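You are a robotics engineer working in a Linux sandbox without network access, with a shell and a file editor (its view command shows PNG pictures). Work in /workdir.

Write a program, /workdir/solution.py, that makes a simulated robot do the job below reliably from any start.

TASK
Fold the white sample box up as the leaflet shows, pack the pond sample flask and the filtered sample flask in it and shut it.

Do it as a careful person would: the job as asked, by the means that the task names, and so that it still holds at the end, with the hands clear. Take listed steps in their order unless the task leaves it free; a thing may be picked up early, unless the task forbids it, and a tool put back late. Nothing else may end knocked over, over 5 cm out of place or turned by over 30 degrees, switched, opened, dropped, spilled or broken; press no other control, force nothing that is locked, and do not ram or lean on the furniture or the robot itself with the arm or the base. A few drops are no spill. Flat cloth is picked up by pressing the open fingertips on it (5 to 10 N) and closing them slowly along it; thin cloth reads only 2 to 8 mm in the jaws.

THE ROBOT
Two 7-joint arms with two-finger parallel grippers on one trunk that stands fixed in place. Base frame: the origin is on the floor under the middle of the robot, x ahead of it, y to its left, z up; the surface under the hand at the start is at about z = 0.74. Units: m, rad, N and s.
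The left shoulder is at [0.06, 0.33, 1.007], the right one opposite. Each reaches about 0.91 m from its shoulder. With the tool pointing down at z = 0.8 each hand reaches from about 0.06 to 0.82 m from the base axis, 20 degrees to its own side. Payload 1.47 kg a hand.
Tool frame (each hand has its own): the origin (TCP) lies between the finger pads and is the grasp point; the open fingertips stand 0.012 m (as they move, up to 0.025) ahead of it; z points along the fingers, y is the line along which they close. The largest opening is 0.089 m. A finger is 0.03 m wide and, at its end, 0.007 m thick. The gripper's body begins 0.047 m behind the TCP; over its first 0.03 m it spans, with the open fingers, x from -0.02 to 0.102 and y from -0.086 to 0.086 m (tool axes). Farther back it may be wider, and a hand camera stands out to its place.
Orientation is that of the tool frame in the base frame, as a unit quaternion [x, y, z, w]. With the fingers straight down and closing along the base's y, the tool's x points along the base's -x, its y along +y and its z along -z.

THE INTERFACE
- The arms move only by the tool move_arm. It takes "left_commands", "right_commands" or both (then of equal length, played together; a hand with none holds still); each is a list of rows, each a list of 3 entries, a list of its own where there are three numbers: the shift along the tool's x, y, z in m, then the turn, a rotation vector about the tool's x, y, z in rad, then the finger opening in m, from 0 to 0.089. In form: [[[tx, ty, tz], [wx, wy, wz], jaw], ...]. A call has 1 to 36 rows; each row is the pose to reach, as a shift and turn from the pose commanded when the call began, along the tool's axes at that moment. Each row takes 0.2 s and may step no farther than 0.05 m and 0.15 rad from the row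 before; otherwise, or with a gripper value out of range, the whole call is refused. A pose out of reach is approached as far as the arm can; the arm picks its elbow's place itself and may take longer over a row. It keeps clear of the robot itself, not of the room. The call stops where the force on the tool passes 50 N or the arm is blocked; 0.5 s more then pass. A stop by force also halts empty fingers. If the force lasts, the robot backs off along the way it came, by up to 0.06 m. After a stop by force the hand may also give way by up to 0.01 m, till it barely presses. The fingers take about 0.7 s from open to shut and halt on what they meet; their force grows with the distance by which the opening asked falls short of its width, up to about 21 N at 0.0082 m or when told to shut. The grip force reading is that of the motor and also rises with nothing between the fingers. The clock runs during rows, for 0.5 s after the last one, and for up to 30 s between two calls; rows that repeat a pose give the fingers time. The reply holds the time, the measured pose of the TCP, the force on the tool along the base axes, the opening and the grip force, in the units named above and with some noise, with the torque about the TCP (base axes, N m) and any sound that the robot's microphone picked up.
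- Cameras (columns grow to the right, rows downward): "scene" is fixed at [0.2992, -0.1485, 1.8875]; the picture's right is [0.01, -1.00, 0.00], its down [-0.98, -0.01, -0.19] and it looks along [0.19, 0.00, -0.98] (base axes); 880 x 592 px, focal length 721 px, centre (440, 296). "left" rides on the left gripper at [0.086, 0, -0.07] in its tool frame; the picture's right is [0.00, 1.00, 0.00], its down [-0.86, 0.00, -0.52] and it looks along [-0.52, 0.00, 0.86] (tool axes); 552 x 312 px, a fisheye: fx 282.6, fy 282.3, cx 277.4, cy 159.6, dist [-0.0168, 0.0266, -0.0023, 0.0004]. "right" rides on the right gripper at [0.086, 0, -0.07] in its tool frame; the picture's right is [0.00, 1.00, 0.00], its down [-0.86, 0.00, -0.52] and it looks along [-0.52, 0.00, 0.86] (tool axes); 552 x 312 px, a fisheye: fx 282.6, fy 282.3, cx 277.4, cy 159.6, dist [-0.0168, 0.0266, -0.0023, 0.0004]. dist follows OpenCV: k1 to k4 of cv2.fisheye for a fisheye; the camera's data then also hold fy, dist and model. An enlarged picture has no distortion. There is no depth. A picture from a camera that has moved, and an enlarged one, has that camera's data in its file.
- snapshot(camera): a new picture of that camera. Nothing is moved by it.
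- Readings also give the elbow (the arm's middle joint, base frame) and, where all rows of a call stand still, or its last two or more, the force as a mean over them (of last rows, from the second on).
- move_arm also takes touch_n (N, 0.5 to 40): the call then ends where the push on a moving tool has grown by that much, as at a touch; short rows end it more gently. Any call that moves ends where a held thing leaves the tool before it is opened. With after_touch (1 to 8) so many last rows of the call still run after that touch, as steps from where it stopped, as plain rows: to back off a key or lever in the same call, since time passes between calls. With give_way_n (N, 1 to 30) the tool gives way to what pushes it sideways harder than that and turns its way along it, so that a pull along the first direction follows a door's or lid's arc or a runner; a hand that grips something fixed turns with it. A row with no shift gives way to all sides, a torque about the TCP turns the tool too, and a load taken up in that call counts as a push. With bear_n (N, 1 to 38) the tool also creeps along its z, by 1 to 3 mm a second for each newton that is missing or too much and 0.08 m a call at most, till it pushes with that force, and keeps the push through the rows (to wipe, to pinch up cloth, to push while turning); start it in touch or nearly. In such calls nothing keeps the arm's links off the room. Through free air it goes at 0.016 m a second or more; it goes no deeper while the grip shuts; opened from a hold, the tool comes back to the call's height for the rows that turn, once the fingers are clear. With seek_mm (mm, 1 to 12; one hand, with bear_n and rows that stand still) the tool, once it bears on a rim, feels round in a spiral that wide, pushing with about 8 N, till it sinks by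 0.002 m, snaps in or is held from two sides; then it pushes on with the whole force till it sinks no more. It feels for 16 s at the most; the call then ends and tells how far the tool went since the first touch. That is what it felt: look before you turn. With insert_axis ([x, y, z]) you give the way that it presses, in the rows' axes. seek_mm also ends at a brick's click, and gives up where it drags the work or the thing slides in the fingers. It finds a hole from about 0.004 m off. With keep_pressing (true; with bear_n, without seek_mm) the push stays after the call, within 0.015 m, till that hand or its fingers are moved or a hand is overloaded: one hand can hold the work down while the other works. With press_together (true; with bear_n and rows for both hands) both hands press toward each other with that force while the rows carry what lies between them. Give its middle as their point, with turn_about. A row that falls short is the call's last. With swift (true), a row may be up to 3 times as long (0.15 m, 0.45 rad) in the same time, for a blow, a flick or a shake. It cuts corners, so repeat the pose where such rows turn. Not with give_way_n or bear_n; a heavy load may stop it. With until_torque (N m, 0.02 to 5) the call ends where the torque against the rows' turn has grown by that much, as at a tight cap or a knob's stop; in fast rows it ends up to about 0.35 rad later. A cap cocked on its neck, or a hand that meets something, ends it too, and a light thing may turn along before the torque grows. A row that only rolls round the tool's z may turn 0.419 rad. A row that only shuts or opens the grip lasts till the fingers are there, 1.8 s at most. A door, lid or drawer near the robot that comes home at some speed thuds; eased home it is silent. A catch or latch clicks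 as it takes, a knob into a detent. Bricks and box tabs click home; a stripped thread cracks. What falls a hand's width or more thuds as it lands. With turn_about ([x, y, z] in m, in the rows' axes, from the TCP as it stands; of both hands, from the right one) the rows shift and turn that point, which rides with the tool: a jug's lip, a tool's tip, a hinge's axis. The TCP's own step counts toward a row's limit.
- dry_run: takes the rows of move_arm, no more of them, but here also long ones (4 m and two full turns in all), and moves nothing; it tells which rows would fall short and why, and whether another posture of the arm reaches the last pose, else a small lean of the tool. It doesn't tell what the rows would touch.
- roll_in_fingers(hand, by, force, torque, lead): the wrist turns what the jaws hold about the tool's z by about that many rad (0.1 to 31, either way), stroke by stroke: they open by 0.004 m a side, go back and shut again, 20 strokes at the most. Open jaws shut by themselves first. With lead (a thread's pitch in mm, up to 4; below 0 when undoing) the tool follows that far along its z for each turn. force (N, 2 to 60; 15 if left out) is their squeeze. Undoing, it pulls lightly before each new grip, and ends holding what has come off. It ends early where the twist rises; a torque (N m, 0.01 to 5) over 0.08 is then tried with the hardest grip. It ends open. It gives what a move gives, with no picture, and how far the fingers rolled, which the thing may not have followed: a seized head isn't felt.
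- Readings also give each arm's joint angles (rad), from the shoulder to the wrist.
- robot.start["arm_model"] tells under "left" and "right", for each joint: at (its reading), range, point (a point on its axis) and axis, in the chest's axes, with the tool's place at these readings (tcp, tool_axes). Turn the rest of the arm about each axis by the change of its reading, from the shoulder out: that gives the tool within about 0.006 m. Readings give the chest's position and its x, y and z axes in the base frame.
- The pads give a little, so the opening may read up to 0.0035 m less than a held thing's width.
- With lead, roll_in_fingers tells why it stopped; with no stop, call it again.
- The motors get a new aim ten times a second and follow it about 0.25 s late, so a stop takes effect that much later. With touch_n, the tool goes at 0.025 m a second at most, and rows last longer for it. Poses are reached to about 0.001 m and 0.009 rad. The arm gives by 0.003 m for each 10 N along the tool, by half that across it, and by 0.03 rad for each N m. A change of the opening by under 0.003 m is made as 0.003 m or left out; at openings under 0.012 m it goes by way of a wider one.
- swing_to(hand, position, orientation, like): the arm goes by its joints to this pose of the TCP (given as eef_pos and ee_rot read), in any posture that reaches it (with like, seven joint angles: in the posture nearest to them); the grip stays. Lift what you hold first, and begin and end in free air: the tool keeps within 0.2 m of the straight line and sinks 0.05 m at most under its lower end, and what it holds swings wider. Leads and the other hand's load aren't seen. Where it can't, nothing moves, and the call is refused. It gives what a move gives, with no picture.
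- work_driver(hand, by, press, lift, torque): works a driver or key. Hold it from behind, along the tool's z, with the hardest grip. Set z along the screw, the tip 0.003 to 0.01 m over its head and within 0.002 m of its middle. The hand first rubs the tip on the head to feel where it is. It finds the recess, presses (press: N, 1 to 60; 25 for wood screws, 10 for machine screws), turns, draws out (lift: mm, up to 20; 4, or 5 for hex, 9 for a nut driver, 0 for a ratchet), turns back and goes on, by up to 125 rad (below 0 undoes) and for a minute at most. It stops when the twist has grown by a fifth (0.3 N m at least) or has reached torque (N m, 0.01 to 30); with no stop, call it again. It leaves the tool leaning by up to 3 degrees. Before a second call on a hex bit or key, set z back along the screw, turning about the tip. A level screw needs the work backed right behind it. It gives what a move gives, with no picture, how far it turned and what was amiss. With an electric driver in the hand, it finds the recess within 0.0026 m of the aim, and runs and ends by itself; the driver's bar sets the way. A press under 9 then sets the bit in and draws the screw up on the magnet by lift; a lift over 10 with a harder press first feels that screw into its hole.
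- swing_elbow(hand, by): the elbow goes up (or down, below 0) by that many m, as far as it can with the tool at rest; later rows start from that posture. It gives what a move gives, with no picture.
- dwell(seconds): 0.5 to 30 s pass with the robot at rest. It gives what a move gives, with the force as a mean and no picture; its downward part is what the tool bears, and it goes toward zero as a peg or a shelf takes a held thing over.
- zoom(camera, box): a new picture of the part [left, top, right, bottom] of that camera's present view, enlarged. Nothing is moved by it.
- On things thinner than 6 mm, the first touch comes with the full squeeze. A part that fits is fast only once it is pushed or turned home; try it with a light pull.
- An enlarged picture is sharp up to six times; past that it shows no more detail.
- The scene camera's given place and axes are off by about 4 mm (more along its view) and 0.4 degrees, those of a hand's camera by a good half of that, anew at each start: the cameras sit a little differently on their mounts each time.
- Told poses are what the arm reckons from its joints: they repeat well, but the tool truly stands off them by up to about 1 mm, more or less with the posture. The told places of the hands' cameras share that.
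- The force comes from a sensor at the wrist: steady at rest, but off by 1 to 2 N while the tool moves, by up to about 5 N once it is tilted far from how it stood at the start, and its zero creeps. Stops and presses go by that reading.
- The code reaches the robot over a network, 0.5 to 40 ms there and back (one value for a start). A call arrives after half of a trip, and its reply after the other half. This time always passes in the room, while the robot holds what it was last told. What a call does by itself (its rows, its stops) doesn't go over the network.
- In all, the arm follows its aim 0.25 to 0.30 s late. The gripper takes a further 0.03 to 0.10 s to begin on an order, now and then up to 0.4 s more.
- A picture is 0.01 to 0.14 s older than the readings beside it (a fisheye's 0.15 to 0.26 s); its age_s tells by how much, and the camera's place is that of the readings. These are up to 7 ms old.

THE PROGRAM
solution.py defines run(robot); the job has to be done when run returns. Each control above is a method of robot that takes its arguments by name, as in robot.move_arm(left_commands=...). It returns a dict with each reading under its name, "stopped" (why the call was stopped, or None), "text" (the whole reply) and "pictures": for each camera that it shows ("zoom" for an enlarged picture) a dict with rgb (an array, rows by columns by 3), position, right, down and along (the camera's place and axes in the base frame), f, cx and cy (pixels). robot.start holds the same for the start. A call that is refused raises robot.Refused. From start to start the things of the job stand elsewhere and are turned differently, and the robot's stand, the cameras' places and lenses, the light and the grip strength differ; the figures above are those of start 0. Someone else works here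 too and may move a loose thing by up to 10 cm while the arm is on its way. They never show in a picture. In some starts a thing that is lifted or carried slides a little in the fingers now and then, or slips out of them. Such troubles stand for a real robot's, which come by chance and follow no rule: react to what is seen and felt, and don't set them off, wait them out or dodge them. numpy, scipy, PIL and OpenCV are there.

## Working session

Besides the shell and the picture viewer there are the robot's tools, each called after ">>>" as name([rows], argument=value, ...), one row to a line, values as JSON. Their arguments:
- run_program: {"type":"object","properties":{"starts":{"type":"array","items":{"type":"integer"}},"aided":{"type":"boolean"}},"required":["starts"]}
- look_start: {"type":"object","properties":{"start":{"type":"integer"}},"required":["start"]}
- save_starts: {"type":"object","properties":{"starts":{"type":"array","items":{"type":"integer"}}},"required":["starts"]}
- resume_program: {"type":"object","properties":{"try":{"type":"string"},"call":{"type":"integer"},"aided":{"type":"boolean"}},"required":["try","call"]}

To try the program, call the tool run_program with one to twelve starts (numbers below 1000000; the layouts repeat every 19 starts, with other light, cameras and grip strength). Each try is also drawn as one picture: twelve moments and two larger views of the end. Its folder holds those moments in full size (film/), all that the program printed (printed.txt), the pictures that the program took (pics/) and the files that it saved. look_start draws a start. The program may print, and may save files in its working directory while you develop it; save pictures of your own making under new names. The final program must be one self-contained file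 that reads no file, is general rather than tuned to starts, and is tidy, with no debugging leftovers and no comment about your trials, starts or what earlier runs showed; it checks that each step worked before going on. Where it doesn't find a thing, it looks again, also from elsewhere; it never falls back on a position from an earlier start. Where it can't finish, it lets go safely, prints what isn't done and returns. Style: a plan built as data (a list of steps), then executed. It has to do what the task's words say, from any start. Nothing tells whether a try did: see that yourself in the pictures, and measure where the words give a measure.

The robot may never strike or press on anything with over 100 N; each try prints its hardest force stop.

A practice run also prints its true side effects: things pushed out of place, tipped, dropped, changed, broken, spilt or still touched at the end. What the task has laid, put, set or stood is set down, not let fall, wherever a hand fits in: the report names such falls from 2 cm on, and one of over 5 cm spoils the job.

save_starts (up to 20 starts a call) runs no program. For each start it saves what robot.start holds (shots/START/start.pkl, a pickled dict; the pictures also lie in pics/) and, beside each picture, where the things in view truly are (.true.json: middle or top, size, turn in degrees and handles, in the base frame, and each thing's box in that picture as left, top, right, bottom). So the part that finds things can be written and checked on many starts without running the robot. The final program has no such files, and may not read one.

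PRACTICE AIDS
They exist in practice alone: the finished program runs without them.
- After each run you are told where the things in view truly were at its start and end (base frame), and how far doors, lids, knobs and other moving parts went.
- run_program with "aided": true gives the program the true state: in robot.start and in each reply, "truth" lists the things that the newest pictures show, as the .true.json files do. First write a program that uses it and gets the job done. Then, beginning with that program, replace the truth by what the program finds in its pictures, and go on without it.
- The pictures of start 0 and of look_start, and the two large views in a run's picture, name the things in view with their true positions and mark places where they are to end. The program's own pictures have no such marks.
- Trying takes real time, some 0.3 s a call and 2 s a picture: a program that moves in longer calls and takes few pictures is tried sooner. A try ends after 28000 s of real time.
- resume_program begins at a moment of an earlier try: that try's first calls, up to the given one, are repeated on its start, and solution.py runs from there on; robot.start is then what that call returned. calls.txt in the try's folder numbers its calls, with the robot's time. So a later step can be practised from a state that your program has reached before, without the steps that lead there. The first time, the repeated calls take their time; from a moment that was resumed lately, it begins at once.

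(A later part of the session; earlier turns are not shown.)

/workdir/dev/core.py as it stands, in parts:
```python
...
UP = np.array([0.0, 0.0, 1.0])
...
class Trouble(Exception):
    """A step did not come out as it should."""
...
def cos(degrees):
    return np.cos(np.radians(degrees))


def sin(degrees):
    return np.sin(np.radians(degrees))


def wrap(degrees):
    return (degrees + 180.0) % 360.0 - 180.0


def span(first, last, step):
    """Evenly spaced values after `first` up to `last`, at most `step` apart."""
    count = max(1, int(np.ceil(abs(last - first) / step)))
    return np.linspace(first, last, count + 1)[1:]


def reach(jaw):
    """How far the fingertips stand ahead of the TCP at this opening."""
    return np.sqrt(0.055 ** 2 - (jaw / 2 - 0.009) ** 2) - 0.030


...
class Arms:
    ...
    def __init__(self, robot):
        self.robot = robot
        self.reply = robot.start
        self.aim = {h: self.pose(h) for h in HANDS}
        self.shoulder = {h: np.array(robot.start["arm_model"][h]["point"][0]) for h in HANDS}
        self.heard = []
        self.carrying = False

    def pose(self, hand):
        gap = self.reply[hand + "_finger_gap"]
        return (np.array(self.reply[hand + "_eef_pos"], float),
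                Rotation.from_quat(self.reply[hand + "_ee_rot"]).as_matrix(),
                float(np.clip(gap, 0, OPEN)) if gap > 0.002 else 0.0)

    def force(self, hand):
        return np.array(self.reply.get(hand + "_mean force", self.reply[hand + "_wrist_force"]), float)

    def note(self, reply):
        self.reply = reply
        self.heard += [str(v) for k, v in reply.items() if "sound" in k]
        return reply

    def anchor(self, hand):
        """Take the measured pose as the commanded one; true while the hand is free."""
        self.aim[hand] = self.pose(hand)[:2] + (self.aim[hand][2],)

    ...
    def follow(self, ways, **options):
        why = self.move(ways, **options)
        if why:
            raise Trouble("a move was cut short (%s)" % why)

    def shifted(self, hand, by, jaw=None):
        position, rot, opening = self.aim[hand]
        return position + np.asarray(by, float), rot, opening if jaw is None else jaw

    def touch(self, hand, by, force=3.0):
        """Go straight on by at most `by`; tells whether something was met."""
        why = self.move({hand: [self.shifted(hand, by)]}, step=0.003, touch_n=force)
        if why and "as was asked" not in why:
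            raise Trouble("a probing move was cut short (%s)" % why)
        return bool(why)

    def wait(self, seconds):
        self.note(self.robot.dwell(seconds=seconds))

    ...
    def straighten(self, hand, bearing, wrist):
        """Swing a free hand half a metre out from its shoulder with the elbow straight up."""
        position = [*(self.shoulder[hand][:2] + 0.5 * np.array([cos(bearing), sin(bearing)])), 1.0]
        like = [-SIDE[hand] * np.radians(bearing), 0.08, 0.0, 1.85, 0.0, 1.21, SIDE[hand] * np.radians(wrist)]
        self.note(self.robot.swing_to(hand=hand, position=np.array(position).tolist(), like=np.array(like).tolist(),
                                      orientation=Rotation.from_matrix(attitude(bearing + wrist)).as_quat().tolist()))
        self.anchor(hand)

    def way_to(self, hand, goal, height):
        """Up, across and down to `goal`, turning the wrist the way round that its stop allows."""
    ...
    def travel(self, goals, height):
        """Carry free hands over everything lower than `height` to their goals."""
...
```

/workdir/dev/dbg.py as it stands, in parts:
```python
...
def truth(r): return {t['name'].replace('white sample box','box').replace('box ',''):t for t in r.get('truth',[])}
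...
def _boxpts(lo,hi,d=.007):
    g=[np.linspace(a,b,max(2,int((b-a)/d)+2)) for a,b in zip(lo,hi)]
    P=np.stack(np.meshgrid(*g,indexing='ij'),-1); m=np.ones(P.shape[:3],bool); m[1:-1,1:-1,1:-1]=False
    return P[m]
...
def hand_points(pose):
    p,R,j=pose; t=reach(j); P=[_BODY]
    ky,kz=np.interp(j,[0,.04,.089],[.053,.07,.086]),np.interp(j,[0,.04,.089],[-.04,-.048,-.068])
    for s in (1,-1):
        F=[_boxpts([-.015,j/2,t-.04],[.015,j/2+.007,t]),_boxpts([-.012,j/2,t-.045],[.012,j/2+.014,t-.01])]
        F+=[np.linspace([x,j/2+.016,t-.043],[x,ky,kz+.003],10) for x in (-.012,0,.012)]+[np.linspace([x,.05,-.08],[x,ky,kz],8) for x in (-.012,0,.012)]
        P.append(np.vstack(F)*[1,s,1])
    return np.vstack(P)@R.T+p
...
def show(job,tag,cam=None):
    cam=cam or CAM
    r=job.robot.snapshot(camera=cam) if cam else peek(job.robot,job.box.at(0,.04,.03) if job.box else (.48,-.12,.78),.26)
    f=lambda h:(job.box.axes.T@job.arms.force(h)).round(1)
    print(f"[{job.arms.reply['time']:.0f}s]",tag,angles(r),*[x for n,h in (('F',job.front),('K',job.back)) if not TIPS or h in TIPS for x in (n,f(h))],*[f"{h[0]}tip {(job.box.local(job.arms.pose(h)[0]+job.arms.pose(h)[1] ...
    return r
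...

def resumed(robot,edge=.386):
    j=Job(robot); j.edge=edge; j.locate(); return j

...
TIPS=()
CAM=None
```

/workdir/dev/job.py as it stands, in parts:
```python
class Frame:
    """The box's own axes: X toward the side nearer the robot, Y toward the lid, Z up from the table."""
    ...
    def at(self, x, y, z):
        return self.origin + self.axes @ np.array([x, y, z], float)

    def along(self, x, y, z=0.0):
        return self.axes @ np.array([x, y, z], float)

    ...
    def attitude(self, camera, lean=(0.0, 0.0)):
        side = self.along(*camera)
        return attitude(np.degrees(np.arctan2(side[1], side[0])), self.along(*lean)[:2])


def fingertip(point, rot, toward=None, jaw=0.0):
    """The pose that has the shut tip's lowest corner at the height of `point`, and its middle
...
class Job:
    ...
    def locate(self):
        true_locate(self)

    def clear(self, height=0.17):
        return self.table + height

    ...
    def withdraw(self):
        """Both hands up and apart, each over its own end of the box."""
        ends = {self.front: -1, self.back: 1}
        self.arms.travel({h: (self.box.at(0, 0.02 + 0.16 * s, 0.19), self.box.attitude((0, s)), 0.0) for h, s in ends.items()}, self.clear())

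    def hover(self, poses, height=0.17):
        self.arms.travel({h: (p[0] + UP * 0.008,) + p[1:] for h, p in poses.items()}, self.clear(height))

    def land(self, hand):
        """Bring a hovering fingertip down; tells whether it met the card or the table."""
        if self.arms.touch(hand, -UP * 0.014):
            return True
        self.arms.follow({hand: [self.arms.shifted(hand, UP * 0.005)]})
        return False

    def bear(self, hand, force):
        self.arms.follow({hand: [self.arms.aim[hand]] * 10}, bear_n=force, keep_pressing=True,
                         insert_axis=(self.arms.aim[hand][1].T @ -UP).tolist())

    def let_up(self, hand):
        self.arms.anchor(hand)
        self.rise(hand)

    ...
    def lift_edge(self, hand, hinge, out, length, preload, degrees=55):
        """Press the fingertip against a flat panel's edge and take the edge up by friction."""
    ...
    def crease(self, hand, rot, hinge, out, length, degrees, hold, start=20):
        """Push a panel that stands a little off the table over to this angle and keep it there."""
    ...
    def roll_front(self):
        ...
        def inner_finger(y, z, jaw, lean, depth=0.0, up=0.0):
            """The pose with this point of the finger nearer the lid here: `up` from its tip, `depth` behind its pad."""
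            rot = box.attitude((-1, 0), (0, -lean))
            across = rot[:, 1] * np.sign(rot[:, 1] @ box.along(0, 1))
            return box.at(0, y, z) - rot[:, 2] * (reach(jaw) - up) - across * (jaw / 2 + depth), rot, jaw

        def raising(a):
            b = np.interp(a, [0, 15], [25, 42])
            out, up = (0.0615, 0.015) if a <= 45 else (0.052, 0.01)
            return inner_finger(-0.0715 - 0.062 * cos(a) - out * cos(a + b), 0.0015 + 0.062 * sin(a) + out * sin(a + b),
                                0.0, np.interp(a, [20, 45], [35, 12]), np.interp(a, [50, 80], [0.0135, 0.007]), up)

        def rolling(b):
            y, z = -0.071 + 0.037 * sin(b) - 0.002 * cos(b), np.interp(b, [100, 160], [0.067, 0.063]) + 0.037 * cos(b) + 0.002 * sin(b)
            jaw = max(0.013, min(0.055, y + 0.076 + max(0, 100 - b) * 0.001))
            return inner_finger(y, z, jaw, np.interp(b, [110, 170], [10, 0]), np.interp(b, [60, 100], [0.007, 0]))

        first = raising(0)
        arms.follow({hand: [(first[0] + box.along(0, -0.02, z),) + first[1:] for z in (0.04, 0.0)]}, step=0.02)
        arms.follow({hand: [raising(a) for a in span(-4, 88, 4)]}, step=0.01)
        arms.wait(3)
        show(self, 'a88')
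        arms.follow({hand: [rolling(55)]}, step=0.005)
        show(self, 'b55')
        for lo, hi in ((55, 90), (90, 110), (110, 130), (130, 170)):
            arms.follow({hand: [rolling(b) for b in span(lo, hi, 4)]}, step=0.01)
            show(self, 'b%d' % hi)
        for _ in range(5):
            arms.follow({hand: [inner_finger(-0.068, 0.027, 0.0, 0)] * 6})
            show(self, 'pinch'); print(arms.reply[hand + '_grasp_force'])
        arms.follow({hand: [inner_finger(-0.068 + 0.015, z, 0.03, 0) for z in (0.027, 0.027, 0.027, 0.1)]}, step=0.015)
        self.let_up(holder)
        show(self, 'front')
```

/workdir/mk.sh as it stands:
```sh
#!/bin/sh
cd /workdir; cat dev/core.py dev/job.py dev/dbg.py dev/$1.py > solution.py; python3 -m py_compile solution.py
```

>>> resume_program(try="028_start1", call=183, aided=true)

```text
start 1: the program ran to its end; ended at 377 s after 19 calls; force stops 0; side effects: none; picture: runs/031_start1/film.png
truly, at the start (base frame, m): white sample box middle [0.579, -0.029, 0.741], turned 144.0 degrees; pond sample flask middle [0.485, 0.226, 0.749], turned 130.0 degrees; white sample box inside top [0.578, -0.03, 0.743], turned 144.0 degrees; filtered sample flask middle [0.749, 0.177, 0.749], turned -43.0 degrees; white sample box lid middle [0.464, -0.189, 0.741], turned to -0.0 degrees (shut 90.0, open 0.0); white sample box right lid wing middle [0.377, -0.131, 0.741], turned to 0.0 degrees (shut 90.0, open 0.0); white sample box back wall middle [0.52, -0.111, 0.741], turned to -0.0 degrees (shut 90.0, open 0.0); white sample box right back ear middle [0.428, -0.041, 0.741], turned to 0.0 degrees (shut 90.0, open 0.0); white sample box lid flap middle [0.411, -0.263, 0.741], turned to -0.0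 degrees (shut 90.0, open 0.0); white sample box left lid wing middle [0.547, -0.252, 0.741], turned to 0.0 degrees (shut 90.0, open 0.0); white sample box right side middle [0.484, 0.039, 0.741], turned to -0.0 degrees (shut 90.0, open 0.0); white sample box left back ear middle [0.616, -0.175, 0.741], turned to 0.0 degrees (shut 90.0, open 0.0); white sample box left side middle [0.673, -0.096, 0.741], turned to -0.0 degrees (shut 90.0, open 0.0); white sample box front wall middle [0.638, 0.054, 0.741], turned to -0.0 degrees (shut 90.0, open 0.0); white sample box right front ear middle [0.541, 0.118, 0.741], turned to -0.0 degrees (shut 90.0, open 0.0); white sample box wall top middle [0.657, 0.081, 0.741], turned to -0.0 degrees (shut 90.0, open 0.0)
truly, at the end (base frame, m): white sample box middle [0.512, -0.164, 0.741], turned -180.0 degrees; pond sample flask middle [0.485, 0.226, 0.749], turned 130.0 degrees; white sample box inside top [0.512, -0.166, 0.743], turned -180.0 degrees; filtered sample flask middle [0.749, 0.177, 0.749], turned -43.0 degrees; white sample box wall top middle [0.512, -0.096, 0.801], turned to 87.4 degrees (shut 90.0, open 0.0); white sample box inner wall middle [0.512, -0.1, 0.772], turned to 91.9 degrees (shut 90.0, open 0.0); white sample box front wall middle [0.512, -0.093, 0.771], turned to 89.5 degrees (shut 90.0, open 0.0); white sample box left front ear middle [0.569, -0.096, 0.771], turned to 89.6 degrees (shut 90.0, open 0.0); white sample box right side middle [0.425, -0.164, 0.771], turned to 89.2 degrees (shut 90.0, open 0.0); white sample box left side middle [0.599, -0.164, 0.771], turned to 89.1 degrees (shut 90.0, open 0.0); white sample box right back ear middle [0.454, -0.235, 0.771], turned to 86.0 degrees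 (shut 90.0, open 0.0); white sample box left back ear middle [0.569, -0.235, 0.771], turned to 85.9 degrees (shut 90.0, open 0.0); white sample box back wall middle [0.512, -0.266, 0.742], turned to 0.0 degrees (shut 90.0, open 0.0); white sample box lid middle [0.512, -0.362, 0.742], turned to -0.1 degrees (shut 90.0, open 0.0); white sample box right lid wing middle [0.408, -0.365, 0.742], turned to 0.2 degrees (shut 90.0, open 0.0); white sample box left lid wing middle [0.616, -0.365, 0.742], turned to 0.1 degrees (shut 90.0, open 0.0)
truly, parts that move: white sample box lid turns from 90 (shut) to 0 (open) degrees: -0 at the start, -0.2 to -0 on the way, -0.1 at the end; white sample box right lid wing turns from 90 (shut) to 0 (open) degrees: 0 at the start, 0 to 0.2 on the way, 0.2 at the end; white sample box back wall turns from 90 (shut) to 0 (open) degrees: -0 at the start, -1.2 to 0.2 on the way, 0 at the end; white sample box right back ear turns from 90 (shut) to 0 (open) degrees: 0 at the start, 0 to 86 on the way, 86 at the end; white sample box lid flap turns from 90 (shut) to 0 (open) degrees: -0 at the start, -0 to -0 on the way, -0 at the end; white sample box left lid wing turns from 90 (shut) to 0 (open) degrees: 0 at the start, 0 to 0.1 on the way, 0.1 at the end; white sample box right side turns from 90 (shut) to 0 (open) degrees: -0 at the start, -0 to 89.2 on the way, 89.2 at the end; white sample box left back ear turns from 90 (shut) to 0 (open) degrees: 0 at the start, 0 to 86 on the way, 85.9 at the end
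   !! hands 2 mm apart at 21/22
   !! hands 1 mm apart at 0/1
True
[364s] landed RS=88 LFE=90 FW=90 WT=60 IW=120 @0.511,-0.165 -180 F [ 0.7 -0.5  1.3] K [-0.2  0.1  0.5] ltip [  0 -67  33] err [-1  1  0] j9 rtip [ 72 -64  67] err [0 0 0] j0
   !! hands 2 mm apart at 0/10
[367s] bear RS=88 LFE=90 FW=90 WT=60 IW=119 @0.511,-0.165 -180 F [-2.2 -0.5 -0.2] K [ 6.5  1.5 17.9] ltip [  0 -68  32] err [-1  1  0] j9 rtip [ 71 -65  65] err [-1  0 -2] j0
   !! hands 2 mm apart at 0/10
[369s] bear RS=88 LFE=90 FW=90 WT=61 IW=118 BW=-1 @0.512,-0.165 -180 t1 F [-3.7 -0.7 -0.3] K [11.6  2.4 34. ] ltip [ -1 -68  32] err [-2  0  0] j9 rtip [ 70 -65  65] err [-1 -1 -2] j0
   !! hands 1 mm apart at 0/8
   note: heard = click, click
[372s] light RS=89 LFE=90 FW=90 WT=80 IW=100 BW=-1 @0.512,-0.165 180 t1 F [-3.7 -0.7 -0.3] K [10.   2.6 33.3] ltip [ -1 -68  32] err [-2  0  0] j10 rtip [ 70 -65  63] err [-2  0 -4] j0
13.1
   !! hands 1 mm apart at 0/8
[374s] light RS=89 LFE=90 FW=90 WT=87 IW=93 BW=-1 @0.512,-0.165 180 t1 F [-1.4 -1.5 -0.8] K [ 9.4  3.  33.6] ltip [  0 -67  32] err [-1  1  0] j10 rtip [ 70 -64  62] err [-2  0 -5] j0
0.7
   !! hands 2 mm apart at 0/5
[375s] open RS=89 LFE=90 FW=90 WT=89 IW=92 BW=-1 @0.512,-0.165 180 t1 F [-1.  -0.2 -0.5] K [ 8.6  2.2 33.4] ltip [  0 -67  33] err [-1  1  0] j30 rtip [ 69 -65  62] err [-2  0 -5] j0
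   !! hands 3 mm apart at 0/1
[377s] up RS=89 LFE=90 FW=90 WT=87 IW=92 @0.512,-0.164 -180 F [-0.1 -0.  -0.2] K [-0.4  0.4  0.2] ltip [ -1 -67  33] err [-1  1  0] j30 rtip [ 71 -64  77] err [0 0 0] j0
[]
```

```bash
cd /workdir
cat > dev/clear.py <<'E'
exec(open('/workdir/dev/core.py').read()); exec(open('/workdir/dev/job.py').read()); exec(open('/workdir/dev/dbg.py').read())
box=Frame((.5,-.04),180,.74)
def d(a,b): return round(cKDTree(hand_points(a)).query(hand_points(b))[0].min()*1000)
def tray():
    P=[_boxpts([-.088,-.073,0],[.088,-.063,.062],.004),_boxpts([.085,-.07,0],[.088,.07,.062],.004),_boxpts([-.088,-.07,0],[-.085,.07,.062],.004),_boxpts([-.088,.066,0],[.088,.073,.06],.004)]
    return np.array([box.at(*p) for p in np.vstack(P)])
T=cKDTree(tray())
def dt(a): return round(T.query(hand_points(a))[0].min()*1000)
def tip(x,y,z,cam,lean,toward=None,jaw=0): return fingertip(box.at(x,y,z),box.attitude(cam,lean),None if toward is None else box.along(*toward),jaw)
if __name__=='__main__':
    print('latch')
    for fx,kx,l in((-.04,.06,15),(-.04,.06,20),(-.045,.065,15)):
        print(fx,kx,l,d(tip(fx,-.068,.03,(-1,0),(0,0),jaw=.03),tip(kx,-.064,.062,(0,1),(l,0))))
    print('wing')
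    for s in (1,-1):
      for cam,lean,hx,hy in (((-1,0),(0,-22),.04,.19),((-s,0),(0,-22),.04,.19),((-s,0),(-10*s,-22),.04,.19),((0,-1),(0,-10),.04,.2),((0,-1),(-15*s,-5),.04,.2),((0,-1),(-15*s,0),.045,.21)):
        h=tip(-hx*s,hy,.003,cam,lean)
        print(s,cam,lean,hx,hy,d(h,tip(.05*s,.218,.02,(0,1),(0,15),(-s,0))),d(h,tip(.11*s,.215,.04,(0,1),(0,0),(-s,0))),dt(h))
    print('flap')
    for cam,lean,hx,hy,kx,kl in (((-1,0),(0,-25),.03,.175,-.03,(0,15)),((-1,0),(10,-25),.04,.175,-.035,(-10,15)),((1,0),(15,-15),.04,.175,-.035,(-15,0)),((0,-1),(20,0),.045,.19,-.04,(-15,0)),((1,0),(20,0),.045,.19,-.04,(-15,0))):
        h=tip(hx,hy,.003,cam,lean)
        print(cam,lean,hx,hy,kx,kl,d(h,tip(kx,.232,.02,(-1,0),kl,(0,-1))),d(h,tip(kx,.29,.04,(-1,0),(0,0),(0,-1))),dt(h))
E
python3 dev/clear.py
```

```text
latch
-0.04 0.06 15 3
-0.04 0.06 20 10
-0.045 0.065 15 13
wing
1 (-1, 0) (0, -22) 0.04 0.19 10 44 36
1 (-1, 0) (0, -22) 0.04 0.19 10 44 36
1 (-1, 0) (-10, -22) 0.04 0.19 24 64 36
1 (0, -1) (0, -10) 0.04 0.2 1 52 15
1 (0, -1) (-15, -5) 0.04 0.2 13 72 22
1 (0, -1) (-15, 0) 0.045 0.21 15 77 40
-1 (-1, 0) (0, -22) 0.04 0.19 10 17 36
-1 (1, 0) (0, -22) 0.04 0.19 10 44 36
-1 (1, 0) (10, -22) 0.04 0.19 24 64 36
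-1 (0, -1) (0, -10) 0.04 0.2 1 52 15
-1 (0, -1) (15, -5) 0.04 0.2 13 72 22
-1 (0, -1) (15, 0) 0.045 0.21 15 77 40
flap
(-1, 0) (0, -25) 0.03 0.175 -0.03 (0, 15) 17 54 18
(-1, 0) (10, -25) 0.04 0.175 -0.035 (-10, 15) 39 59 17
(1, 0) (15, -15) 0.04 0.175 -0.035 (-15, 0) 40 49 32
(0, -1) (20, 0) 0.045 0.19 -0.04 (-15, 0) 44 37 25
(1, 0) (20, 0) 0.045 0.19 -0.04 (-15, 0) 35 45 64
```

```bash
cd /workdir && python3 - <<'E'
s=open('dev/core.py').read()
s=s.replace('''self.heard += [str(v) for k, v in reply.items() if "sound" in k]''','''self.clicks += str(reply.get("heard", "")).count("click")''').replace("self.heard = []","self.clicks = 0")
open('dev/core.py','w').write(s)
s=open('dev/job.py').read()
a=s.index("        first = raising(0)\n")
s=s[:a].replace("return box.at(0, y, z) - rot[:, 2] * (reach(jaw) - up)","return box.at(-0.045, y, z) - rot[:, 2] * (reach(jaw) - up)")+'''        first = raising(0)
        arms.follow({hand: [(first[0] + box.along(0, -0.02, z),) + first[1:] for z in (0.04, 0.0)]}, step=0.02)
        arms.follow({hand: [raising(a) for a in span(-4, 88, 4)]}, step=0.01)
        arms.wait(2)
        show(self, 'a88')
        arms.follow({hand: [rolling(55)]}, step=0.005)
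        arms.follow({hand: [rolling(b) for b in span(55, 170, 4)]}, step=0.01)
        show(self, 'b170')
        for _ in range(8):
            arms.follow({hand: [inner_finger(-0.068, 0.029, 0.0, 0)] * 12})
            show(self, 'pinch')
            if arms.pose(hand)[2] < 0.011:
                break
        self.let_up(holder)
        rot = box.attitude((0, 1), (17, 0))
        arms.follow({holder: [arms.shifted(holder, box.along(0, 0.03, 0.05))]})
        arms.follow({holder: arms.way_to(holder, fingertip(box.at(0.068, 0.06, 0.09), rot), self.clear(0.1))
                     + [fingertip(box.at(0.068, -0.064, z), rot) for z in (0.09, 0.073)]})
        self.land(holder)
        self.bear(holder, 30)
        for jaw in (0.005, 0.009):
            arms.follow({hand: [arms.shifted(hand, 0, jaw)] * 8})
            show(self, 'light')
        self.let_up(holder)
        arms.follow({holder: [arms.shifted(holder, box.along(0, 0.2, 0.05))]})
        arms.anchor(hand)
        arms.follow({hand: [arms.shifted(hand, 0, 0.0)] * 3 + [arms.shifted(hand, box.along(0, -0.125, 0.001), 0.0)]}, step=0.015)
        arms.follow({hand: [arms.shifted(hand, UP * z, 0.025) for z in (0, 0, 0, 0.06)]}, step=0.02)
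        show(self, 'front')

    def fold_flap(self, degrees=150):
        box, holder, hand = self.box, self.front, self.back
        self.hover({holder: fingertip(box.at(0.04, 0.19, 0.003), box.attitude((0, -1), (18, 0))),
                    hand: fingertip(box.at(0, 0.322, 0), box.attitude((-1, 0)), box.along(0, -1))})
        self.land(holder)
        self.land(hand)
        self.bear(holder, 30)
        self.lift_edge(hand, (0, 0.2636), (0, 1), 0.0514, 13)
        self.locate()
        self.crease(hand, box.attitude((-1, 0), (-15, 0)), (-0.035, 0.2636), (0, 1), 0.0514, degrees, 10)
        self.let_up(holder)
        show(self, 'flap')

    def fold_wing(self, sign, degrees=155):
        box, holder, hand = self.box, self.front, self.back
        self.hover({holder: fingertip(box.at(-0.048 * sign, 0.21, 0.003), box.attitude((0, -1), (-18 * sign, 0))),
                    hand: fingertip(box.at(0.1405 * sign, 0.2155, 0), box.attitude((0, 1)), box.along(-sign, 0))})
        self.land(holder)
        self.land(hand)
        self.bear(holder, 30)
        self.lift_edge(hand, (0.082 * sign, 0.2155), (sign, 0), 0.0515, 13)
        self.locate()
        self.crease(hand, box.attitude((0, 1), (0, 12)), (0.082 * sign, 0.2155), (sign, 0), 0.0515, degrees, 10)
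        self.let_up(holder)
        show(self, 'wing')
'''
open('dev/job.py','w').write(s)
E
cat > dev/t3.py <<'E'
HIDE=('RBE','LBE','LS','RFE','LFE'); TIPS=(); CAM=None
def run(robot):
    global HIDE
    j=resumed(robot)
    j.roll_front()
    HIDE=HIDE+('RS','FW','WT','IW')
    for f,a in ((j.fold_flap,[]),(j.fold_wing,[1]),(j.fold_wing,[-1])):
        j.locate(); j.withdraw(); j.locate()
        f(*a)
    j.withdraw(); show(j,'end')
E
./mk.sh t3
```

```text
(no output)
```

>>> resume_program(try="027_start1", call=157, aided=true)

```text
start 1: the program crashed; ended at 386 s after 36 calls; force stops 0; side effects: sample box front is still touched; sample box inner is still touched; picture: runs/032_start1/film.png
truly, at the start (base frame, m): white sample box middle [0.579, -0.029, 0.741], turned 144.0 degrees; pond sample flask middle [0.485, 0.226, 0.749], turned 130.0 degrees; white sample box inside top [0.578, -0.03, 0.743], turned 144.0 degrees; filtered sample flask middle [0.749, 0.177, 0.749], turned -43.0 degrees; white sample box lid middle [0.464, -0.189, 0.741], turned to -0.0 degrees (shut 90.0, open 0.0); white sample box right lid wing middle [0.377, -0.131, 0.741], turned to 0.0 degrees (shut 90.0, open 0.0); white sample box back wall middle [0.52, -0.111, 0.741], turned to -0.0 degrees (shut 90.0, open 0.0); white sample box right back ear middle [0.428, -0.041, 0.741], turned to 0.0 degrees (shut 90.0, open 0.0); white sample box lid flap middle [0.411, -0.263, 0.741], turned to -0.0 degrees (shut 90.0, open 0.0); white sample box left lid wing middle [0.547, -0.252, 0.741], turned to 0.0 degrees (shut 90.0, open 0.0); white sample box right side middle [0.484, 0.039, 0.741], turned to -0.0 degrees (shut 90.0, open 0.0);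 white sample box left back ear middle [0.616, -0.175, 0.741], turned to 0.0 degrees (shut 90.0, open 0.0); white sample box left side middle [0.673, -0.096, 0.741], turned to -0.0 degrees (shut 90.0, open 0.0); white sample box front wall middle [0.638, 0.054, 0.741], turned to -0.0 degrees (shut 90.0, open 0.0); white sample box right front ear middle [0.541, 0.118, 0.741], turned to -0.0 degrees (shut 90.0, open 0.0); white sample box wall top middle [0.657, 0.081, 0.741], turned to -0.0 degrees (shut 90.0, open 0.0)
truly, at the end (base frame, m): white sample box middle [0.683, 0.032, 0.843], turned 173.0 degrees; pond sample flask middle [0.485, 0.226, 0.749], turned 130.0 degrees; white sample box inside top [0.683, 0.031, 0.845], turned 173.0 degrees; filtered sample flask middle [0.749, 0.177, 0.749], turned -43.0 degrees; white sample box left front ear middle [0.742, 0.094, 0.885], turned to 89.8 degrees (shut 90.0, open 0.0); white sample box wall top middle [0.68, 0.101, 0.904], turned to 63.9 degrees (shut 90.0, open 0.0); white sample box inner wall middle [0.685, 0.097, 0.877], turned to 115.8 degrees (shut 90.0, open 0.0); white sample box front wall middle [0.686, 0.104, 0.874], turned to 90.2 degrees (shut 90.0, open 0.0); white sample box right back ear middle [0.613, -0.031, 0.862], turned to 85.4 degrees (shut 90.0, open 0.0); white sample box left side middle [0.763, 0.023, 0.889], turned to 88.3 degrees (shut 90.0, open 0.0); white sample box back wall middle [0.672, -0.068, 0.841], turned to -1.7 degrees (shut 90.0, open 0.0); white sample box right front ear middle [0.629, 0.107, 0.863], turned to 89.8 degrees (shut 90.0, open 0.0); white sample box lid middle [0.662, -0.164, 0.837], turned to -0.4 degrees (shut 90.0, open 0.0); white sample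 box right lid wing middle [0.56, -0.155, 0.817], turned to 0.1 degrees (shut 90.0, open 0.0); white sample box left back ear middle [0.727, -0.044, 0.883], turned to 85.3 degrees (shut 90.0, open 0.0); white sample box right side middle [0.593, 0.042, 0.857], turned to 88.4 degrees (shut 90.0, open 0.0)
truly, parts that move: white sample box lid turns from 90 (shut) to 0 (open) degrees: -0 at the start, -0.6 to 3.4 on the way, -0.4 at the end; white sample box right lid wing turns from 90 (shut) to 0 (open) degrees: 0 at the start, 0 to 0.1 on the way, 0.1 at the end; white sample box back wall turns from 90 (shut) to 0 (open) degrees: -0 at the start, -1.7 to 3.4 on the way, -1.7 at the end; white sample box right back ear turns from 90 (shut) to 0 (open) degrees: 0 at the start, 0 to 86 on the way, 85.4 at the end; white sample box lid flap turns from 90 (shut) to 0 (open) degrees: -0 at the start, -0 to 0.1 on the way, 0.1 at the end; white sample box left lid wing turns from 90 (shut) to 0 (open) degrees: 0 at the start, 0 to 0.1 on the way, 0.1 at the end; white sample box right side turns from 90 (shut) to 0 (open) degrees: -0 at the start, -0 to 88.5 on the way, 88.4 at the end; white sample box left back ear turns from 90 (shut) to 0 (open) degrees: 0 at the start, 0 to 86 on the way, 85.3 at the end
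3.7  0.4 17.6] K [ 3.6  3.9 28.6]
[350s] pinch RS=87 FW=90 WT=50 IW=123 @0.510,-0.164 180 F [ 2.1 -1.  11.9] K [ 3.6  3.9 28.7]
[353s] pinch RS=88 FW=90 WT=59 IW=121 @0.510,-0.164 180 F [ 2.6 -3.9 10.3] K [ 3.5  3.8 28.7]
   !! hands 20 mm apart at 19/20
   !! hands 20 mm apart at 0/1
   !! hands 19 mm apart at 0/10
   !! hands 17 mm apart at 0/8
[367s] light RS=88 FW=90 WT=63 IW=117 BW=-1 @0.512,-0.165 180 t2 F [-3.1 -1.2 -0.4] K [10.   4.9 29.4]
   !! hands 17 mm apart at 0/8
[369s] light RS=88 FW=89 WT=79 IW=90 BW=-1 @0.513,-0.164 180 t1 F [-0.4  0.6 -0.4] K [ 8.7  4.  29.3]
   !! hands 16 mm apart at 0/1
[378s] front RS=88 FW=87 WT=51 IW=92 LID=2 @0.513,-0.027 -180 t10 F [ 0.1 -0.5 -1. ] K [-0.4  0.2  0. ]
   note: left hand out of reach, approached as far as the arm can = row 16 (row 16: the arm is stretched; short by 0.017 m and 0.122 rad)
   stop: left hand out of reach, approached as far as the arm can [[0.969, 0.611, -0.7, 1.466, 0.293, 1.241, 0.133], [0.333, 1.154, 0.038, 0.389, -0.038, 1.6, 0.234]]
Traceback (most recent call last):
  File "solution.py", line 565, in run
    f(*a)
    ~^^^^
  File "solution.py", line 444, in fold_flap
    self.hover({holder: fingertip(box.at(0.04, 0.19, 0.003), box.attitude((0, -1), (18, 0))),
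    ~~~~~~~~~~^^^^^^^^^^^^^^^^^^^^^^^^^^^^^^^^^^^^^^^^^^^^^^^^^^^^^^^^^^^^^^^^^^^^^^^^^^^^^^^
  File "solution.py", line 241, in hover
    self.arms.travel({h: (p[0] + UP * 0.008,) + p[1:] for h, p in poses.items()}, self.clear(height))
    ~~~~~~~~~~~~~~~~^^^^^^^^^^^^^^^^^^^^^^^^^^^^^^^^^^^^^^^^^^^^^^^^^^^^^^^^^^^^^^^^^^^^^^^^^^^^^^^^^
  File "solution.py", line 540, in _dbg_travel
    _travel(self,goals,height)
    ~~~~~~~^^^^^^^^^^^^^^^^^^^
  File "solution.py", line 175, in travel
    self.follow({h: self.way_to(h, g, height) for h, g in goals.items()})
    ~~~~~~~~~~~^^^^^^^^^^^^^^^^^^^^^^^^^^^^^^^^^^^^^^^^^^^^^^^^^^^^^^^^^^
  File "solution.py", line 129, in follow
    raise Trouble("a move was cut short (%s)" % why)
<run_path>.Trouble: a move was cut short (left hand out of reach, approached as far as the arm can)
```

```bash
cd /workdir && python3 - <<'E'
s=open('dev/job.py').read()
old=s[s.index("        self.bear(holder, 30)\n        for jaw in (0.005, 0.009):"):s.index("        self.let_up(holder)\n        arms.follow({holder: [arms.shifted(holder, box.along(0, 0.2, 0.05))]})")]
new='''        clicks = arms.clicks
        self.bear(holder, 33)
        pinch = arms.shifted(hand, -UP * 0.01)[:2]
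        for _ in range(5):
            arms.follow({hand: [pinch + (0.006,)] * 12})
            show(self, 'light')
            if arms.clicks > clicks:
                break
            arms.follow({hand: [pinch + (0.0,)] * 5})
        else:
            raise Trouble("the inner wall's tabs did not click into their slots")
        arms.anchor(hand)
'''
s=s.replace(old,new)
open('dev/job.py','w').write(s)
E
./mk.sh t3
```

```text
(no output)
```

>>> resume_program(try="027_start1", call=157, aided=true)

```text
start 1: the program crashed; ended at 434 s after 61 calls; force stops 0; side effects: none; picture: runs/033_start1/film.png
truly, at the start (base frame, m): white sample box middle [0.579, -0.029, 0.741], turned 144.0 degrees; pond sample flask middle [0.485, 0.226, 0.749], turned 130.0 degrees; white sample box inside top [0.578, -0.03, 0.743], turned 144.0 degrees; filtered sample flask middle [0.749, 0.177, 0.749], turned -43.0 degrees; white sample box lid middle [0.464, -0.189, 0.741], turned to -0.0 degrees (shut 90.0, open 0.0); white sample box right lid wing middle [0.377, -0.131, 0.741], turned to 0.0 degrees (shut 90.0, open 0.0); white sample box back wall middle [0.52, -0.111, 0.741], turned to -0.0 degrees (shut 90.0, open 0.0); white sample box right back ear middle [0.428, -0.041, 0.741], turned to 0.0 degrees (shut 90.0, open 0.0); white sample box lid flap middle [0.411, -0.263, 0.741], turned to -0.0 degrees (shut 90.0, open 0.0); white sample box left lid wing middle [0.547, -0.252, 0.741], turned to 0.0 degrees (shut 90.0, open 0.0); white sample box right side middle [0.484, 0.039, 0.741], turned to -0.0 degrees (shut 90.0, open 0.0); white sample box left back ear middle [0.616, -0.175, 0.741], turned to 0.0 degrees (shut 90.0, open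 0.0); white sample box left side middle [0.673, -0.096, 0.741], turned to -0.0 degrees (shut 90.0, open 0.0); white sample box front wall middle [0.638, 0.054, 0.741], turned to -0.0 degrees (shut 90.0, open 0.0); white sample box right front ear middle [0.541, 0.118, 0.741], turned to -0.0 degrees (shut 90.0, open 0.0); white sample box wall top middle [0.657, 0.081, 0.741], turned to -0.0 degrees (shut 90.0, open 0.0)
truly, at the end (base frame, m): white sample box middle [0.512, -0.047, 0.741], turned 180.0 degrees; pond sample flask middle [0.485, 0.226, 0.749], turned 130.0 degrees; white sample box inside top [0.512, -0.049, 0.743], turned 180.0 degrees; filtered sample flask middle [0.749, 0.177, 0.749], turned -43.0 degrees; white sample box left back ear middle [0.569, -0.118, 0.771], turned to 85.9 degrees (shut 90.0, open 0.0); white sample box right back ear middle [0.454, -0.117, 0.771], turned to 85.9 degrees (shut 90.0, open 0.0); white sample box left side middle [0.599, -0.048, 0.771], turned to 89.0 degrees (shut 90.0, open 0.0); white sample box right lid wing middle [0.407, -0.248, 0.742], turned to 0.5 degrees (shut 90.0, open 0.0); white sample box back wall middle [0.512, -0.149, 0.741], turned to -0.0 degrees (shut 90.0, open 0.0); white sample box wall top middle [0.512, 0.021, 0.801], turned to 85.6 degrees (shut 90.0, open 0.0); white sample box right side middle [0.425, -0.047, 0.771], turned to 89.0 degrees (shut 90.0, open 0.0); white sample box inner wall middle [0.512, 0.017, 0.772], turned to 93.6 degrees (shut 90.0, open 0.0); white sample box left front ear middle [0.57, 0.021, 0.771], turned to 89.6 degrees (shut 90.0, open 0.0); white sample box lid flap middle [0.511, -0.312, 0.766], turned to 86.9 degrees (shut 90.0, open 0.0);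 white sample box front wall middle [0.512, 0.024, 0.771], turned to 89.5 degrees (shut 90.0, open 0.0); white sample box lid middle [0.511, -0.245, 0.741], turned to -0.0 degrees (shut 90.0, open 0.0)
truly, parts that move: white sample box lid turns from 90 (shut) to 0 (open) degrees: -0 at the start, -0.3 to 0.2 on the way, -0 at the end; white sample box right lid wing turns from 90 (shut) to 0 (open) degrees: 0 at the start, 0 to 0.5 on the way, 0.5 at the end; white sample box back wall turns from 90 (shut) to 0 (open) degrees: -0 at the start, -1.2 to 0.2 on the way, -0 at the end; white sample box right back ear turns from 90 (shut) to 0 (open) degrees: 0 at the start, 0 to 86 on the way, 85.9 at the end; white sample box lid flap turns from 90 (shut) to 0 (open) degrees: -0 at the start, -0 to 146.2 on the way, 86.9 at the end; white sample box left lid wing turns from 90 (shut) to 0 (open) degrees: 0 at the start, 0 to 0.1 on the way, 0.1 at the end; white sample box right side turns from 90 (shut) to 0 (open) degrees: -0 at the start, -0 to 89.1 on the way, 89 at the end; white sample box left back ear turns from 90 (shut) to 0 (open) degrees: 0 at the start, 0 to 86 on the way, 85.9 at the end
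lick, click
[367s] light RS=89 FW=90 WT=87 IW=94 BW=-1 @0.512,-0.164 179 t1 F [ 2.  -5.4  9.8] K [ 9.8  7.3 31. ]
   !! hands 17 mm apart at 0/1
[377s] front RS=89 FW=90 WT=86 IW=94 @0.511,-0.045 180 F [ 0.1  0.1 -0.5] K [0.1 0.4 0.2]
   !! hands 18 mm apart at 9/14
   !! hands 20 mm apart at 0/3
   !! hands 19 mm apart at 0/3
[400s] in  @0.513,-0.049 180 F [  7.3 -11.2  30.6] K [ 1.4 13.   2.6]
   !! hands 12 mm apart at 16/17
[404s] pivot FL=57 @0.513,-0.049 180 F [  6.8 -10.5  29.8] K [ 4.6 10.3 11. ]
[422s] held FL=146 @0.513,-0.049 -180 F [ 5.9 -9.3 29.5] K [0.3 0.1 2.4]
[426s] flap FL=87 @0.512,-0.047 180 F [ 0.1  0.1 -0.9] K [ 0.7 -0.4  0.4]
   note: left hand out of reach, approached as far as the arm can = row 8 (row 8: the arm is stretched; short by 0.003 m and 0.0 rad)
   stop: left hand out of reach, approached as far as the arm can [[0.714, 1.117, -0.042, 0.442, 0.164, 1.731, 2.278], [2.578, 0.651, -2.402, 2.646, 0.49, 1.059, 1.379]]
Traceback (most recent call last):
  File "solution.py", line 573, in run
    f(*a)
    ~^^^^
  File "solution.py", line 465, in fold_wing
    self.hover({holder: fingertip(box.at(-0.048 * sign, 0.21, 0.003), box.attitude((0, -1), (-18 * sign, 0))),
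    ~~~~~~~~~~^^^^^^^^^^^^^^^^^^^^^^^^^^^^^^^^^^^^^^^^^^^^^^^^^^^^^^^^^^^^^^^^^^^^^^^^^^^^^^^^^^^^^^^^^^^^^^^^
  File "solution.py", line 241, in hover
    self.arms.travel({h: (p[0] + UP * 0.008,) + p[1:] for h, p in poses.items()}, self.clear(height))
    ~~~~~~~~~~~~~~~~^^^^^^^^^^^^^^^^^^^^^^^^^^^^^^^^^^^^^^^^^^^^^^^^^^^^^^^^^^^^^^^^^^^^^^^^^^^^^^^^^
  File "solution.py", line 548, in _dbg_travel
    _travel(self,goals,height)
    ~~~~~~~^^^^^^^^^^^^^^^^^^^
  File "solution.py", line 175, in travel
    self.follow({h: self.way_to(h, g, height) for h, g in goals.items()})
    ~~~~~~~~~~~^^^^^^^^^^^^^^^^^^^^^^^^^^^^^^^^^^^^^^^^^^^^^^^^^^^^^^^^^^
  File "solution.py", line 129, in follow
    raise Trouble("a move was cut short (%s)" % why)
<run_path>.Trouble: a move was cut short (left hand out of reach, approached as far as the arm can)
```

```bash
cd /workdir && python3 - <<'E'
exec(open('/workdir/dev/clear.py').read().split("if __name__")[0])
for s in (1,):
  for cam,lean,hx,hy,kl in (((0,-1),(-5,-10),.05,.205,(12,12)),((0,-1),(0,-10),.05,.205,(15,12)),((0,-1),(0,-12),.055,.21,(15,12)),((0,-1),(0,-10),.055,.21,(20,10))):
    h=tip(-hx*s,hy,.003,cam,lean)
    print(s,cam,lean,hx,hy,kl,d(h,tip(.05*s,.2155,.02,(0,1),kl,(-s,0))),dt(h))
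E
grep -n "" runs/033_start1/calls.txt | tail -8
```

```text
1 (0, -1) (-5, -10) 0.05 0.205 (12, 12) 23 17
1 (0, -1) (0, -10) 0.05 0.205 (15, 12) 20 18
1 (0, -1) (0, -12) 0.055 0.21 (15, 12) 25 17
1 (0, -1) (0, -10) 0.055 0.21 (20, 10) 31 21
211:211 424.6 s move_arm
212:212 425.8 s move_arm
213:213 425.8 s zoom
214:214 425.8 s zoom
215:215 430.4 s move_arm
216:216 431.1 s move_arm
217:217 431.1 s zoom
218:218 433.5 s move_arm
```

```bash
cd /workdir && python3 - <<'E'
s=open('dev/job.py').read()
s=s.replace("box.at(-0.048 * sign, 0.21, 0.003), box.attitude((0, -1), (-18 * sign, 0))","box.at(-0.052 * sign, 0.21, 0.003), box.attitude((0, -1), (0, -12))")
s=s.replace("self.crease(hand, box.attitude((0, 1), (0, 12)), (0.082","self.crease(hand, box.attitude((0, 1), (15 * sign, 10)), (0.082")
s+='''
    def lid_point(self, wall, lid, length, x=0.0):
        """A point on the lid's outer face, `length` from its hinge, with back wall and lid folded so far."""
        slope = wall + lid
        return self.box.at(x, 0.0715 + 0.0592 * cos(wall) + length * cos(slope) + 0.0015 * sin(slope),
                           0.0015 + 0.0592 * sin(wall) + length * sin(slope) - 0.0015 * cos(slope))

    def raise_lid(self):
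        arms, box, holder, hand = self.arms, self.box, self.front, self.back
        rot, forward = box.attitude((0, 1)), box.along(0, -1)
        self.hover({holder: fingertip(box.at(0, -0.005, 0.003), box.attitude((0, -1), (0, -10))),
                    hand: fingertip(box.at(0, 0.273, 0), rot, forward)})
        self.land(holder)
        self.land(hand)
        self.bear(holder, 30)
        arms.follow({hand: [arms.shifted(hand, forward * 0.005)]})
        for _ in range(10):
            arms.follow({hand: [arms.shifted(hand, forward * 0.002)] * 3})
            if arms.force(hand) @ forward < -4:
                break
        show(self, 'in')

        def pushing(angle):
            lid = np.interp(angle, [0, 5, 20, 45, 80, 100], [0, 5, 18, 25, 20, 10])
            corner = self.lid_point(angle - lid, lid, 0.1344)
            return fingertip(corner + forward * np.interp(angle, [0, 30], [0.003, 0.0]) - UP * np.interp(angle, [0, 45, 90], [0, 0.008, 0.02]), rot, forward)

        for lo, hi in ((0, 10), (10, 25), (25, 45), (45, 70), (70, 100)):
            arms.follow({hand: [pushing(a) for a in span(lo, hi, 2.5)]}, step=0.01)
            show(self, 'lid%d' % hi)
        arms.wait(10)
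        arms.follow({hand: [pushing(a) for a in span(100, 35, 6)] + [arms.shifted(hand, -forward * 0.16)]}, step=0.025)
        self.let_up(holder)
        show(self, 'rest')

    def pack(self, name, x):
        arms, box, hand = self.arms, self.box, self.front
        centre, yaw = true_flask(self, name)
        heading = wrap(2 * (yaw - 45)) / 2 + 45
        arms.travel({hand: (np.r_[centre[:2], self.table + 0.006 + reach(0.038)], attitude(heading), 0.062)}, self.clear(0.13))
        arms.follow({hand: [arms.shifted(hand, 0, 0.0)]})
        print('gap', arms.pose(hand)[2])
        arms.carrying = True
        arms.travel({hand: (box.at(x, 0.003, 0.016 + reach(0.038)), box.attitude((0, -1)), 0.0)}, self.clear(0.11))
        print('met', arms.touch(hand, -UP * 0.012))
        arms.carrying = False
        show(self, 'down')
        arms.follow({hand: [arms.shifted(hand, UP * z, 0.044) for z in (0, 0, 0, 0.1)]}, step=0.02)

    def shut(self):
        arms, box, holder, hand = self.arms, self.box, self.front, self.back
        rot, forward = box.attitude((0, 1), (0, 25)), box.along(0, -1)

        def pushing(angle, deeper=0.0):
            wall = np.interp(angle, [30, 100], [25, 90])
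            return fingertip(self.lid_point(wall, angle - wall, 0.085, 0.03) - UP * deeper, rot, forward)

        first = pushing(35)
        self.hover({holder: fingertip(box.at(-0.03, -0.0635, 0.062), box.attitude((0, -1), (0, -10)), -forward),
                    hand: (first[0] - forward * 0.07,) + first[1:]}, 0.24)
        self.land(holder)
        self.bear(holder, 20)
        for lo, hi in ((35, 100), (100, 120), (120, 135), (135, 145), (145, 155), (155, 165), (165, 180)):
            arms.follow({hand: [pushing(a) for a in span(lo, hi, 4)]}, step=0.01)
            show(self, 'lid%d' % hi)
        arms.follow({hand: [pushing(180, 0.005)] * 3})
        show(self, 'pressed')
        arms.wait(5)
        self.let_up(holder)
        self.let_up(hand)
        show(self, 'free')
        arms.wait(10)
        show(self, 'later')
'''
open('dev/job.py','w').write(s)
s=open('dev/dbg.py').read()
s=s.replace("def resumed(","""def true_flask(job,name):
    t=truth(job.robot.snapshot(camera='scene'))
    if name+' sample flask' not in t: t=truth(job.robot.snapshot(camera=job.front))
    t=t[name+' sample flask']
    return np.array(t['centre']),t['yaw']
def resumed(""")
open('dev/dbg.py','w').write(s)
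E
cat > dev/t3.py <<'E'
HIDE=('RBE','LBE','LS','RFE','LFE','RS','FW','WT','IW'); TIPS=(); CAM=None
def run(robot):
    j=resumed(robot)
    j.arms.straighten('right',-15,-75)
    for f,a in ((j.fold_wing,[1]),(j.fold_wing,[-1]),(j.raise_lid,[])):
        j.withdraw(); j.locate()
        f(*a)
    j.withdraw(); show(j,'end')
E
./mk.sh t3
```

```text
(no output)
```

>>> resume_program(try="033_start1", call=217, aided=true)

```text
start 1: the program crashed; ended at 442 s after 7 calls; force stops 0; side effects: none; picture: runs/034_start1/film.png
truly, at the start (base frame, m): white sample box middle [0.579, -0.029, 0.741], turned 144.0 degrees; pond sample flask middle [0.485, 0.226, 0.749], turned 130.0 degrees; white sample box inside top [0.578, -0.03, 0.743], turned 144.0 degrees; filtered sample flask middle [0.749, 0.177, 0.749], turned -43.0 degrees; white sample box lid middle [0.464, -0.189, 0.741], turned to -0.0 degrees (shut 90.0, open 0.0); white sample box right lid wing middle [0.377, -0.131, 0.741], turned to 0.0 degrees (shut 90.0, open 0.0); white sample box back wall middle [0.52, -0.111, 0.741], turned to -0.0 degrees (shut 90.0, open 0.0); white sample box right back ear middle [0.428, -0.041, 0.741], turned to 0.0 degrees (shut 90.0, open 0.0); white sample box lid flap middle [0.411, -0.263, 0.741], turned to -0.0 degrees (shut 90.0, open 0.0); white sample box left lid wing middle [0.547, -0.252, 0.741], turned to 0.0 degrees (shut 90.0, open 0.0); white sample box right side middle [0.484, 0.039, 0.741], turned to -0.0 degrees (shut 90.0, open 0.0); white sample box left back ear middle [0.616, -0.175, 0.741], turned to 0.0 degrees (shut 90.0, open 0.0); white sample box left side middle [0.673, -0.096, 0.741], turned to -0.0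 degrees (shut 90.0, open 0.0); white sample box front wall middle [0.638, 0.054, 0.741], turned to -0.0 degrees (shut 90.0, open 0.0); white sample box right front ear middle [0.541, 0.118, 0.741], turned to -0.0 degrees (shut 90.0, open 0.0); white sample box wall top middle [0.657, 0.081, 0.741], turned to -0.0 degrees (shut 90.0, open 0.0)
truly, at the end (base frame, m): white sample box middle [0.512, -0.047, 0.741], turned 180.0 degrees; pond sample flask middle [0.485, 0.226, 0.749], turned 130.0 degrees; white sample box inside top [0.512, -0.049, 0.743], turned 180.0 degrees; filtered sample flask middle [0.749, 0.177, 0.749], turned -43.0 degrees; white sample box right lid wing middle [0.407, -0.248, 0.742], turned to 0.5 degrees (shut 90.0, open 0.0); white sample box left back ear middle [0.569, -0.118, 0.771], turned to 85.9 degrees (shut 90.0, open 0.0); white sample box lid flap middle [0.511, -0.312, 0.766], turned to 86.9 degrees (shut 90.0, open 0.0); white sample box lid middle [0.511, -0.245, 0.741], turned to -0.0 degrees (shut 90.0, open 0.0); white sample box left lid wing middle [0.615, -0.248, 0.742], turned to 0.1 degrees (shut 90.0, open 0.0); white sample box back wall middle [0.512, -0.149, 0.741], turned to -0.0 degrees (shut 90.0, open 0.0); white sample box right back ear middle [0.454, -0.117, 0.771], turned to 85.9 degrees (shut 90.0, open 0.0); white sample box left side middle [0.599, -0.048, 0.771], turned to 89.0 degrees (shut 90.0, open 0.0); white sample box right side middle [0.425, -0.047, 0.771], turned to 89.0 degrees (shut 90.0, open 0.0); white sample box wall top middle [0.512, 0.021, 0.801], turned to 85.6 degrees (shut 90.0, open 0.0); white sample box inner wall middle [0.512, 0.017, 0.772], turned to 93.6 degrees (shut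 90.0, open 0.0); white sample box left front ear middle [0.57, 0.021, 0.771], turned to 89.6 degrees (shut 90.0, open 0.0)
truly, parts that move: white sample box lid turns from 90 (shut) to 0 (open) degrees: -0 at the start, -0.3 to 0.2 on the way, -0 at the end; white sample box right lid wing turns from 90 (shut) to 0 (open) degrees: 0 at the start, 0 to 0.5 on the way, 0.5 at the end; white sample box back wall turns from 90 (shut) to 0 (open) degrees: -0 at the start, -1.2 to 0.2 on the way, -0 at the end; white sample box right back ear turns from 90 (shut) to 0 (open) degrees: 0 at the start, 0 to 86 on the way, 85.9 at the end; white sample box lid flap turns from 90 (shut) to 0 (open) degrees: -0 at the start, -0 to 146.2 on the way, 86.9 at the end; white sample box left lid wing turns from 90 (shut) to 0 (open) degrees: 0 at the start, 0 to 0.1 on the way, 0.1 at the end; white sample box right side turns from 90 (shut) to 0 (open) degrees: -0 at the start, -0 to 89.1 on the way, 89 at the end; white sample box left back ear turns from 90 (shut) to 0 (open) degrees: 0 at the start, 0 to 86 on the way, 85.9 at the end
   note: left hand out of reach, approached as far as the arm can = row 12 (row 12: the arm is stretched; short by 0.028 m and 0.017 rad)
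   stop: left hand out of reach, approached as far as the arm can [[0.799, 1.175, -0.01, 0.412, 0.145, 1.419, 2.347], [2.625, 0.623, -2.442, 2.646, 0.445, 1.045, 1.417]]
Traceback (most recent call last):
  File "solution.py", line 649, in run
    f(*a)
    ~^^^^
  File "solution.py", line 465, in fold_wing
    self.hover({holder: fingertip(box.at(-0.052 * sign, 0.21, 0.003), box.attitude((0, -1), (0, -12))),
    ~~~~~~~~~~^^^^^^^^^^^^^^^^^^^^^^^^^^^^^^^^^^^^^^^^^^^^^^^^^^^^^^^^^^^^^^^^^^^^^^^^^^^^^^^^^^^^^^^^^
  File "solution.py", line 241, in hover
    self.arms.travel({h: (p[0] + UP * 0.008,) + p[1:] for h, p in poses.items()}, self.clear(height))
    ~~~~~~~~~~~~~~~~^^^^^^^^^^^^^^^^^^^^^^^^^^^^^^^^^^^^^^^^^^^^^^^^^^^^^^^^^^^^^^^^^^^^^^^^^^^^^^^^^
  File "solution.py", line 621, in _dbg_travel
    _travel(self,goals,height)
    ~~~~~~~^^^^^^^^^^^^^^^^^^^
  File "solution.py", line 175, in travel
    self.follow({h: self.way_to(h, g, height) for h, g in goals.items()})
    ~~~~~~~~~~~^^^^^^^^^^^^^^^^^^^^^^^^^^^^^^^^^^^^^^^^^^^^^^^^^^^^^^^^^^
  File "solution.py", line 129, in follow
    raise Trouble("a move was cut short (%s)" % why)
<run_path>.Trouble: a move was cut short (left hand out of reach, approached as far as the arm can)
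```

```bash
cd /workdir && python3 - <<'E'
import pickle,numpy as np
np.set_printoptions(precision=3,suppress=True,linewidth=200)
s=pickle.load(open('shots/1/start.pkl','rb'))
for h in('left','right'):
    m=s['arm_model'][h]
    for k,v in m.items(): print(h,k,np.array(v).tolist() if k in('at','range') else np.array(v).round(3).tolist())
print([k for k in s])
E
```

```text
left at [1.88234, -0.83339, -1.40342, 1.71793, -0.81891, 1.59331, -2.60805]
left range [[-3.05433, 3.05433], [-2.02458, 2.05949], [-3.05433, 3.05433], [-0.05236, 3.15905], [-3.05433, 3.05433], [-1.65806, 3.10669], [-3.05433, 3.05433]]
left point [[0.06, 0.33, 0.0], [0.06, 0.33, 0.0], [0.126, 0.536, 0.197], [0.174, 0.515, 0.204], [0.497, 0.39, 0.264], [0.497, 0.39, 0.264], [0.562, 0.352, 0.168]]
left axis [[0.0, 0.0, -1.0], [0.952, -0.306, 0.0], [-0.227, -0.705, -0.672], [0.362, 0.58, -0.73], [-0.861, 0.508, -0.023], [0.508, 0.861, 0.0], [-0.001, 0.0, 1.0]]Traceback (most recent call last):
  File "<stdin>", line 6, in <module>
numpy._core._exceptions._UFuncOutputCastingError: Cannot cast ufunc 'multiply' output from dtype('float64') to dtype('bool') with casting rule 'same_kind'
```

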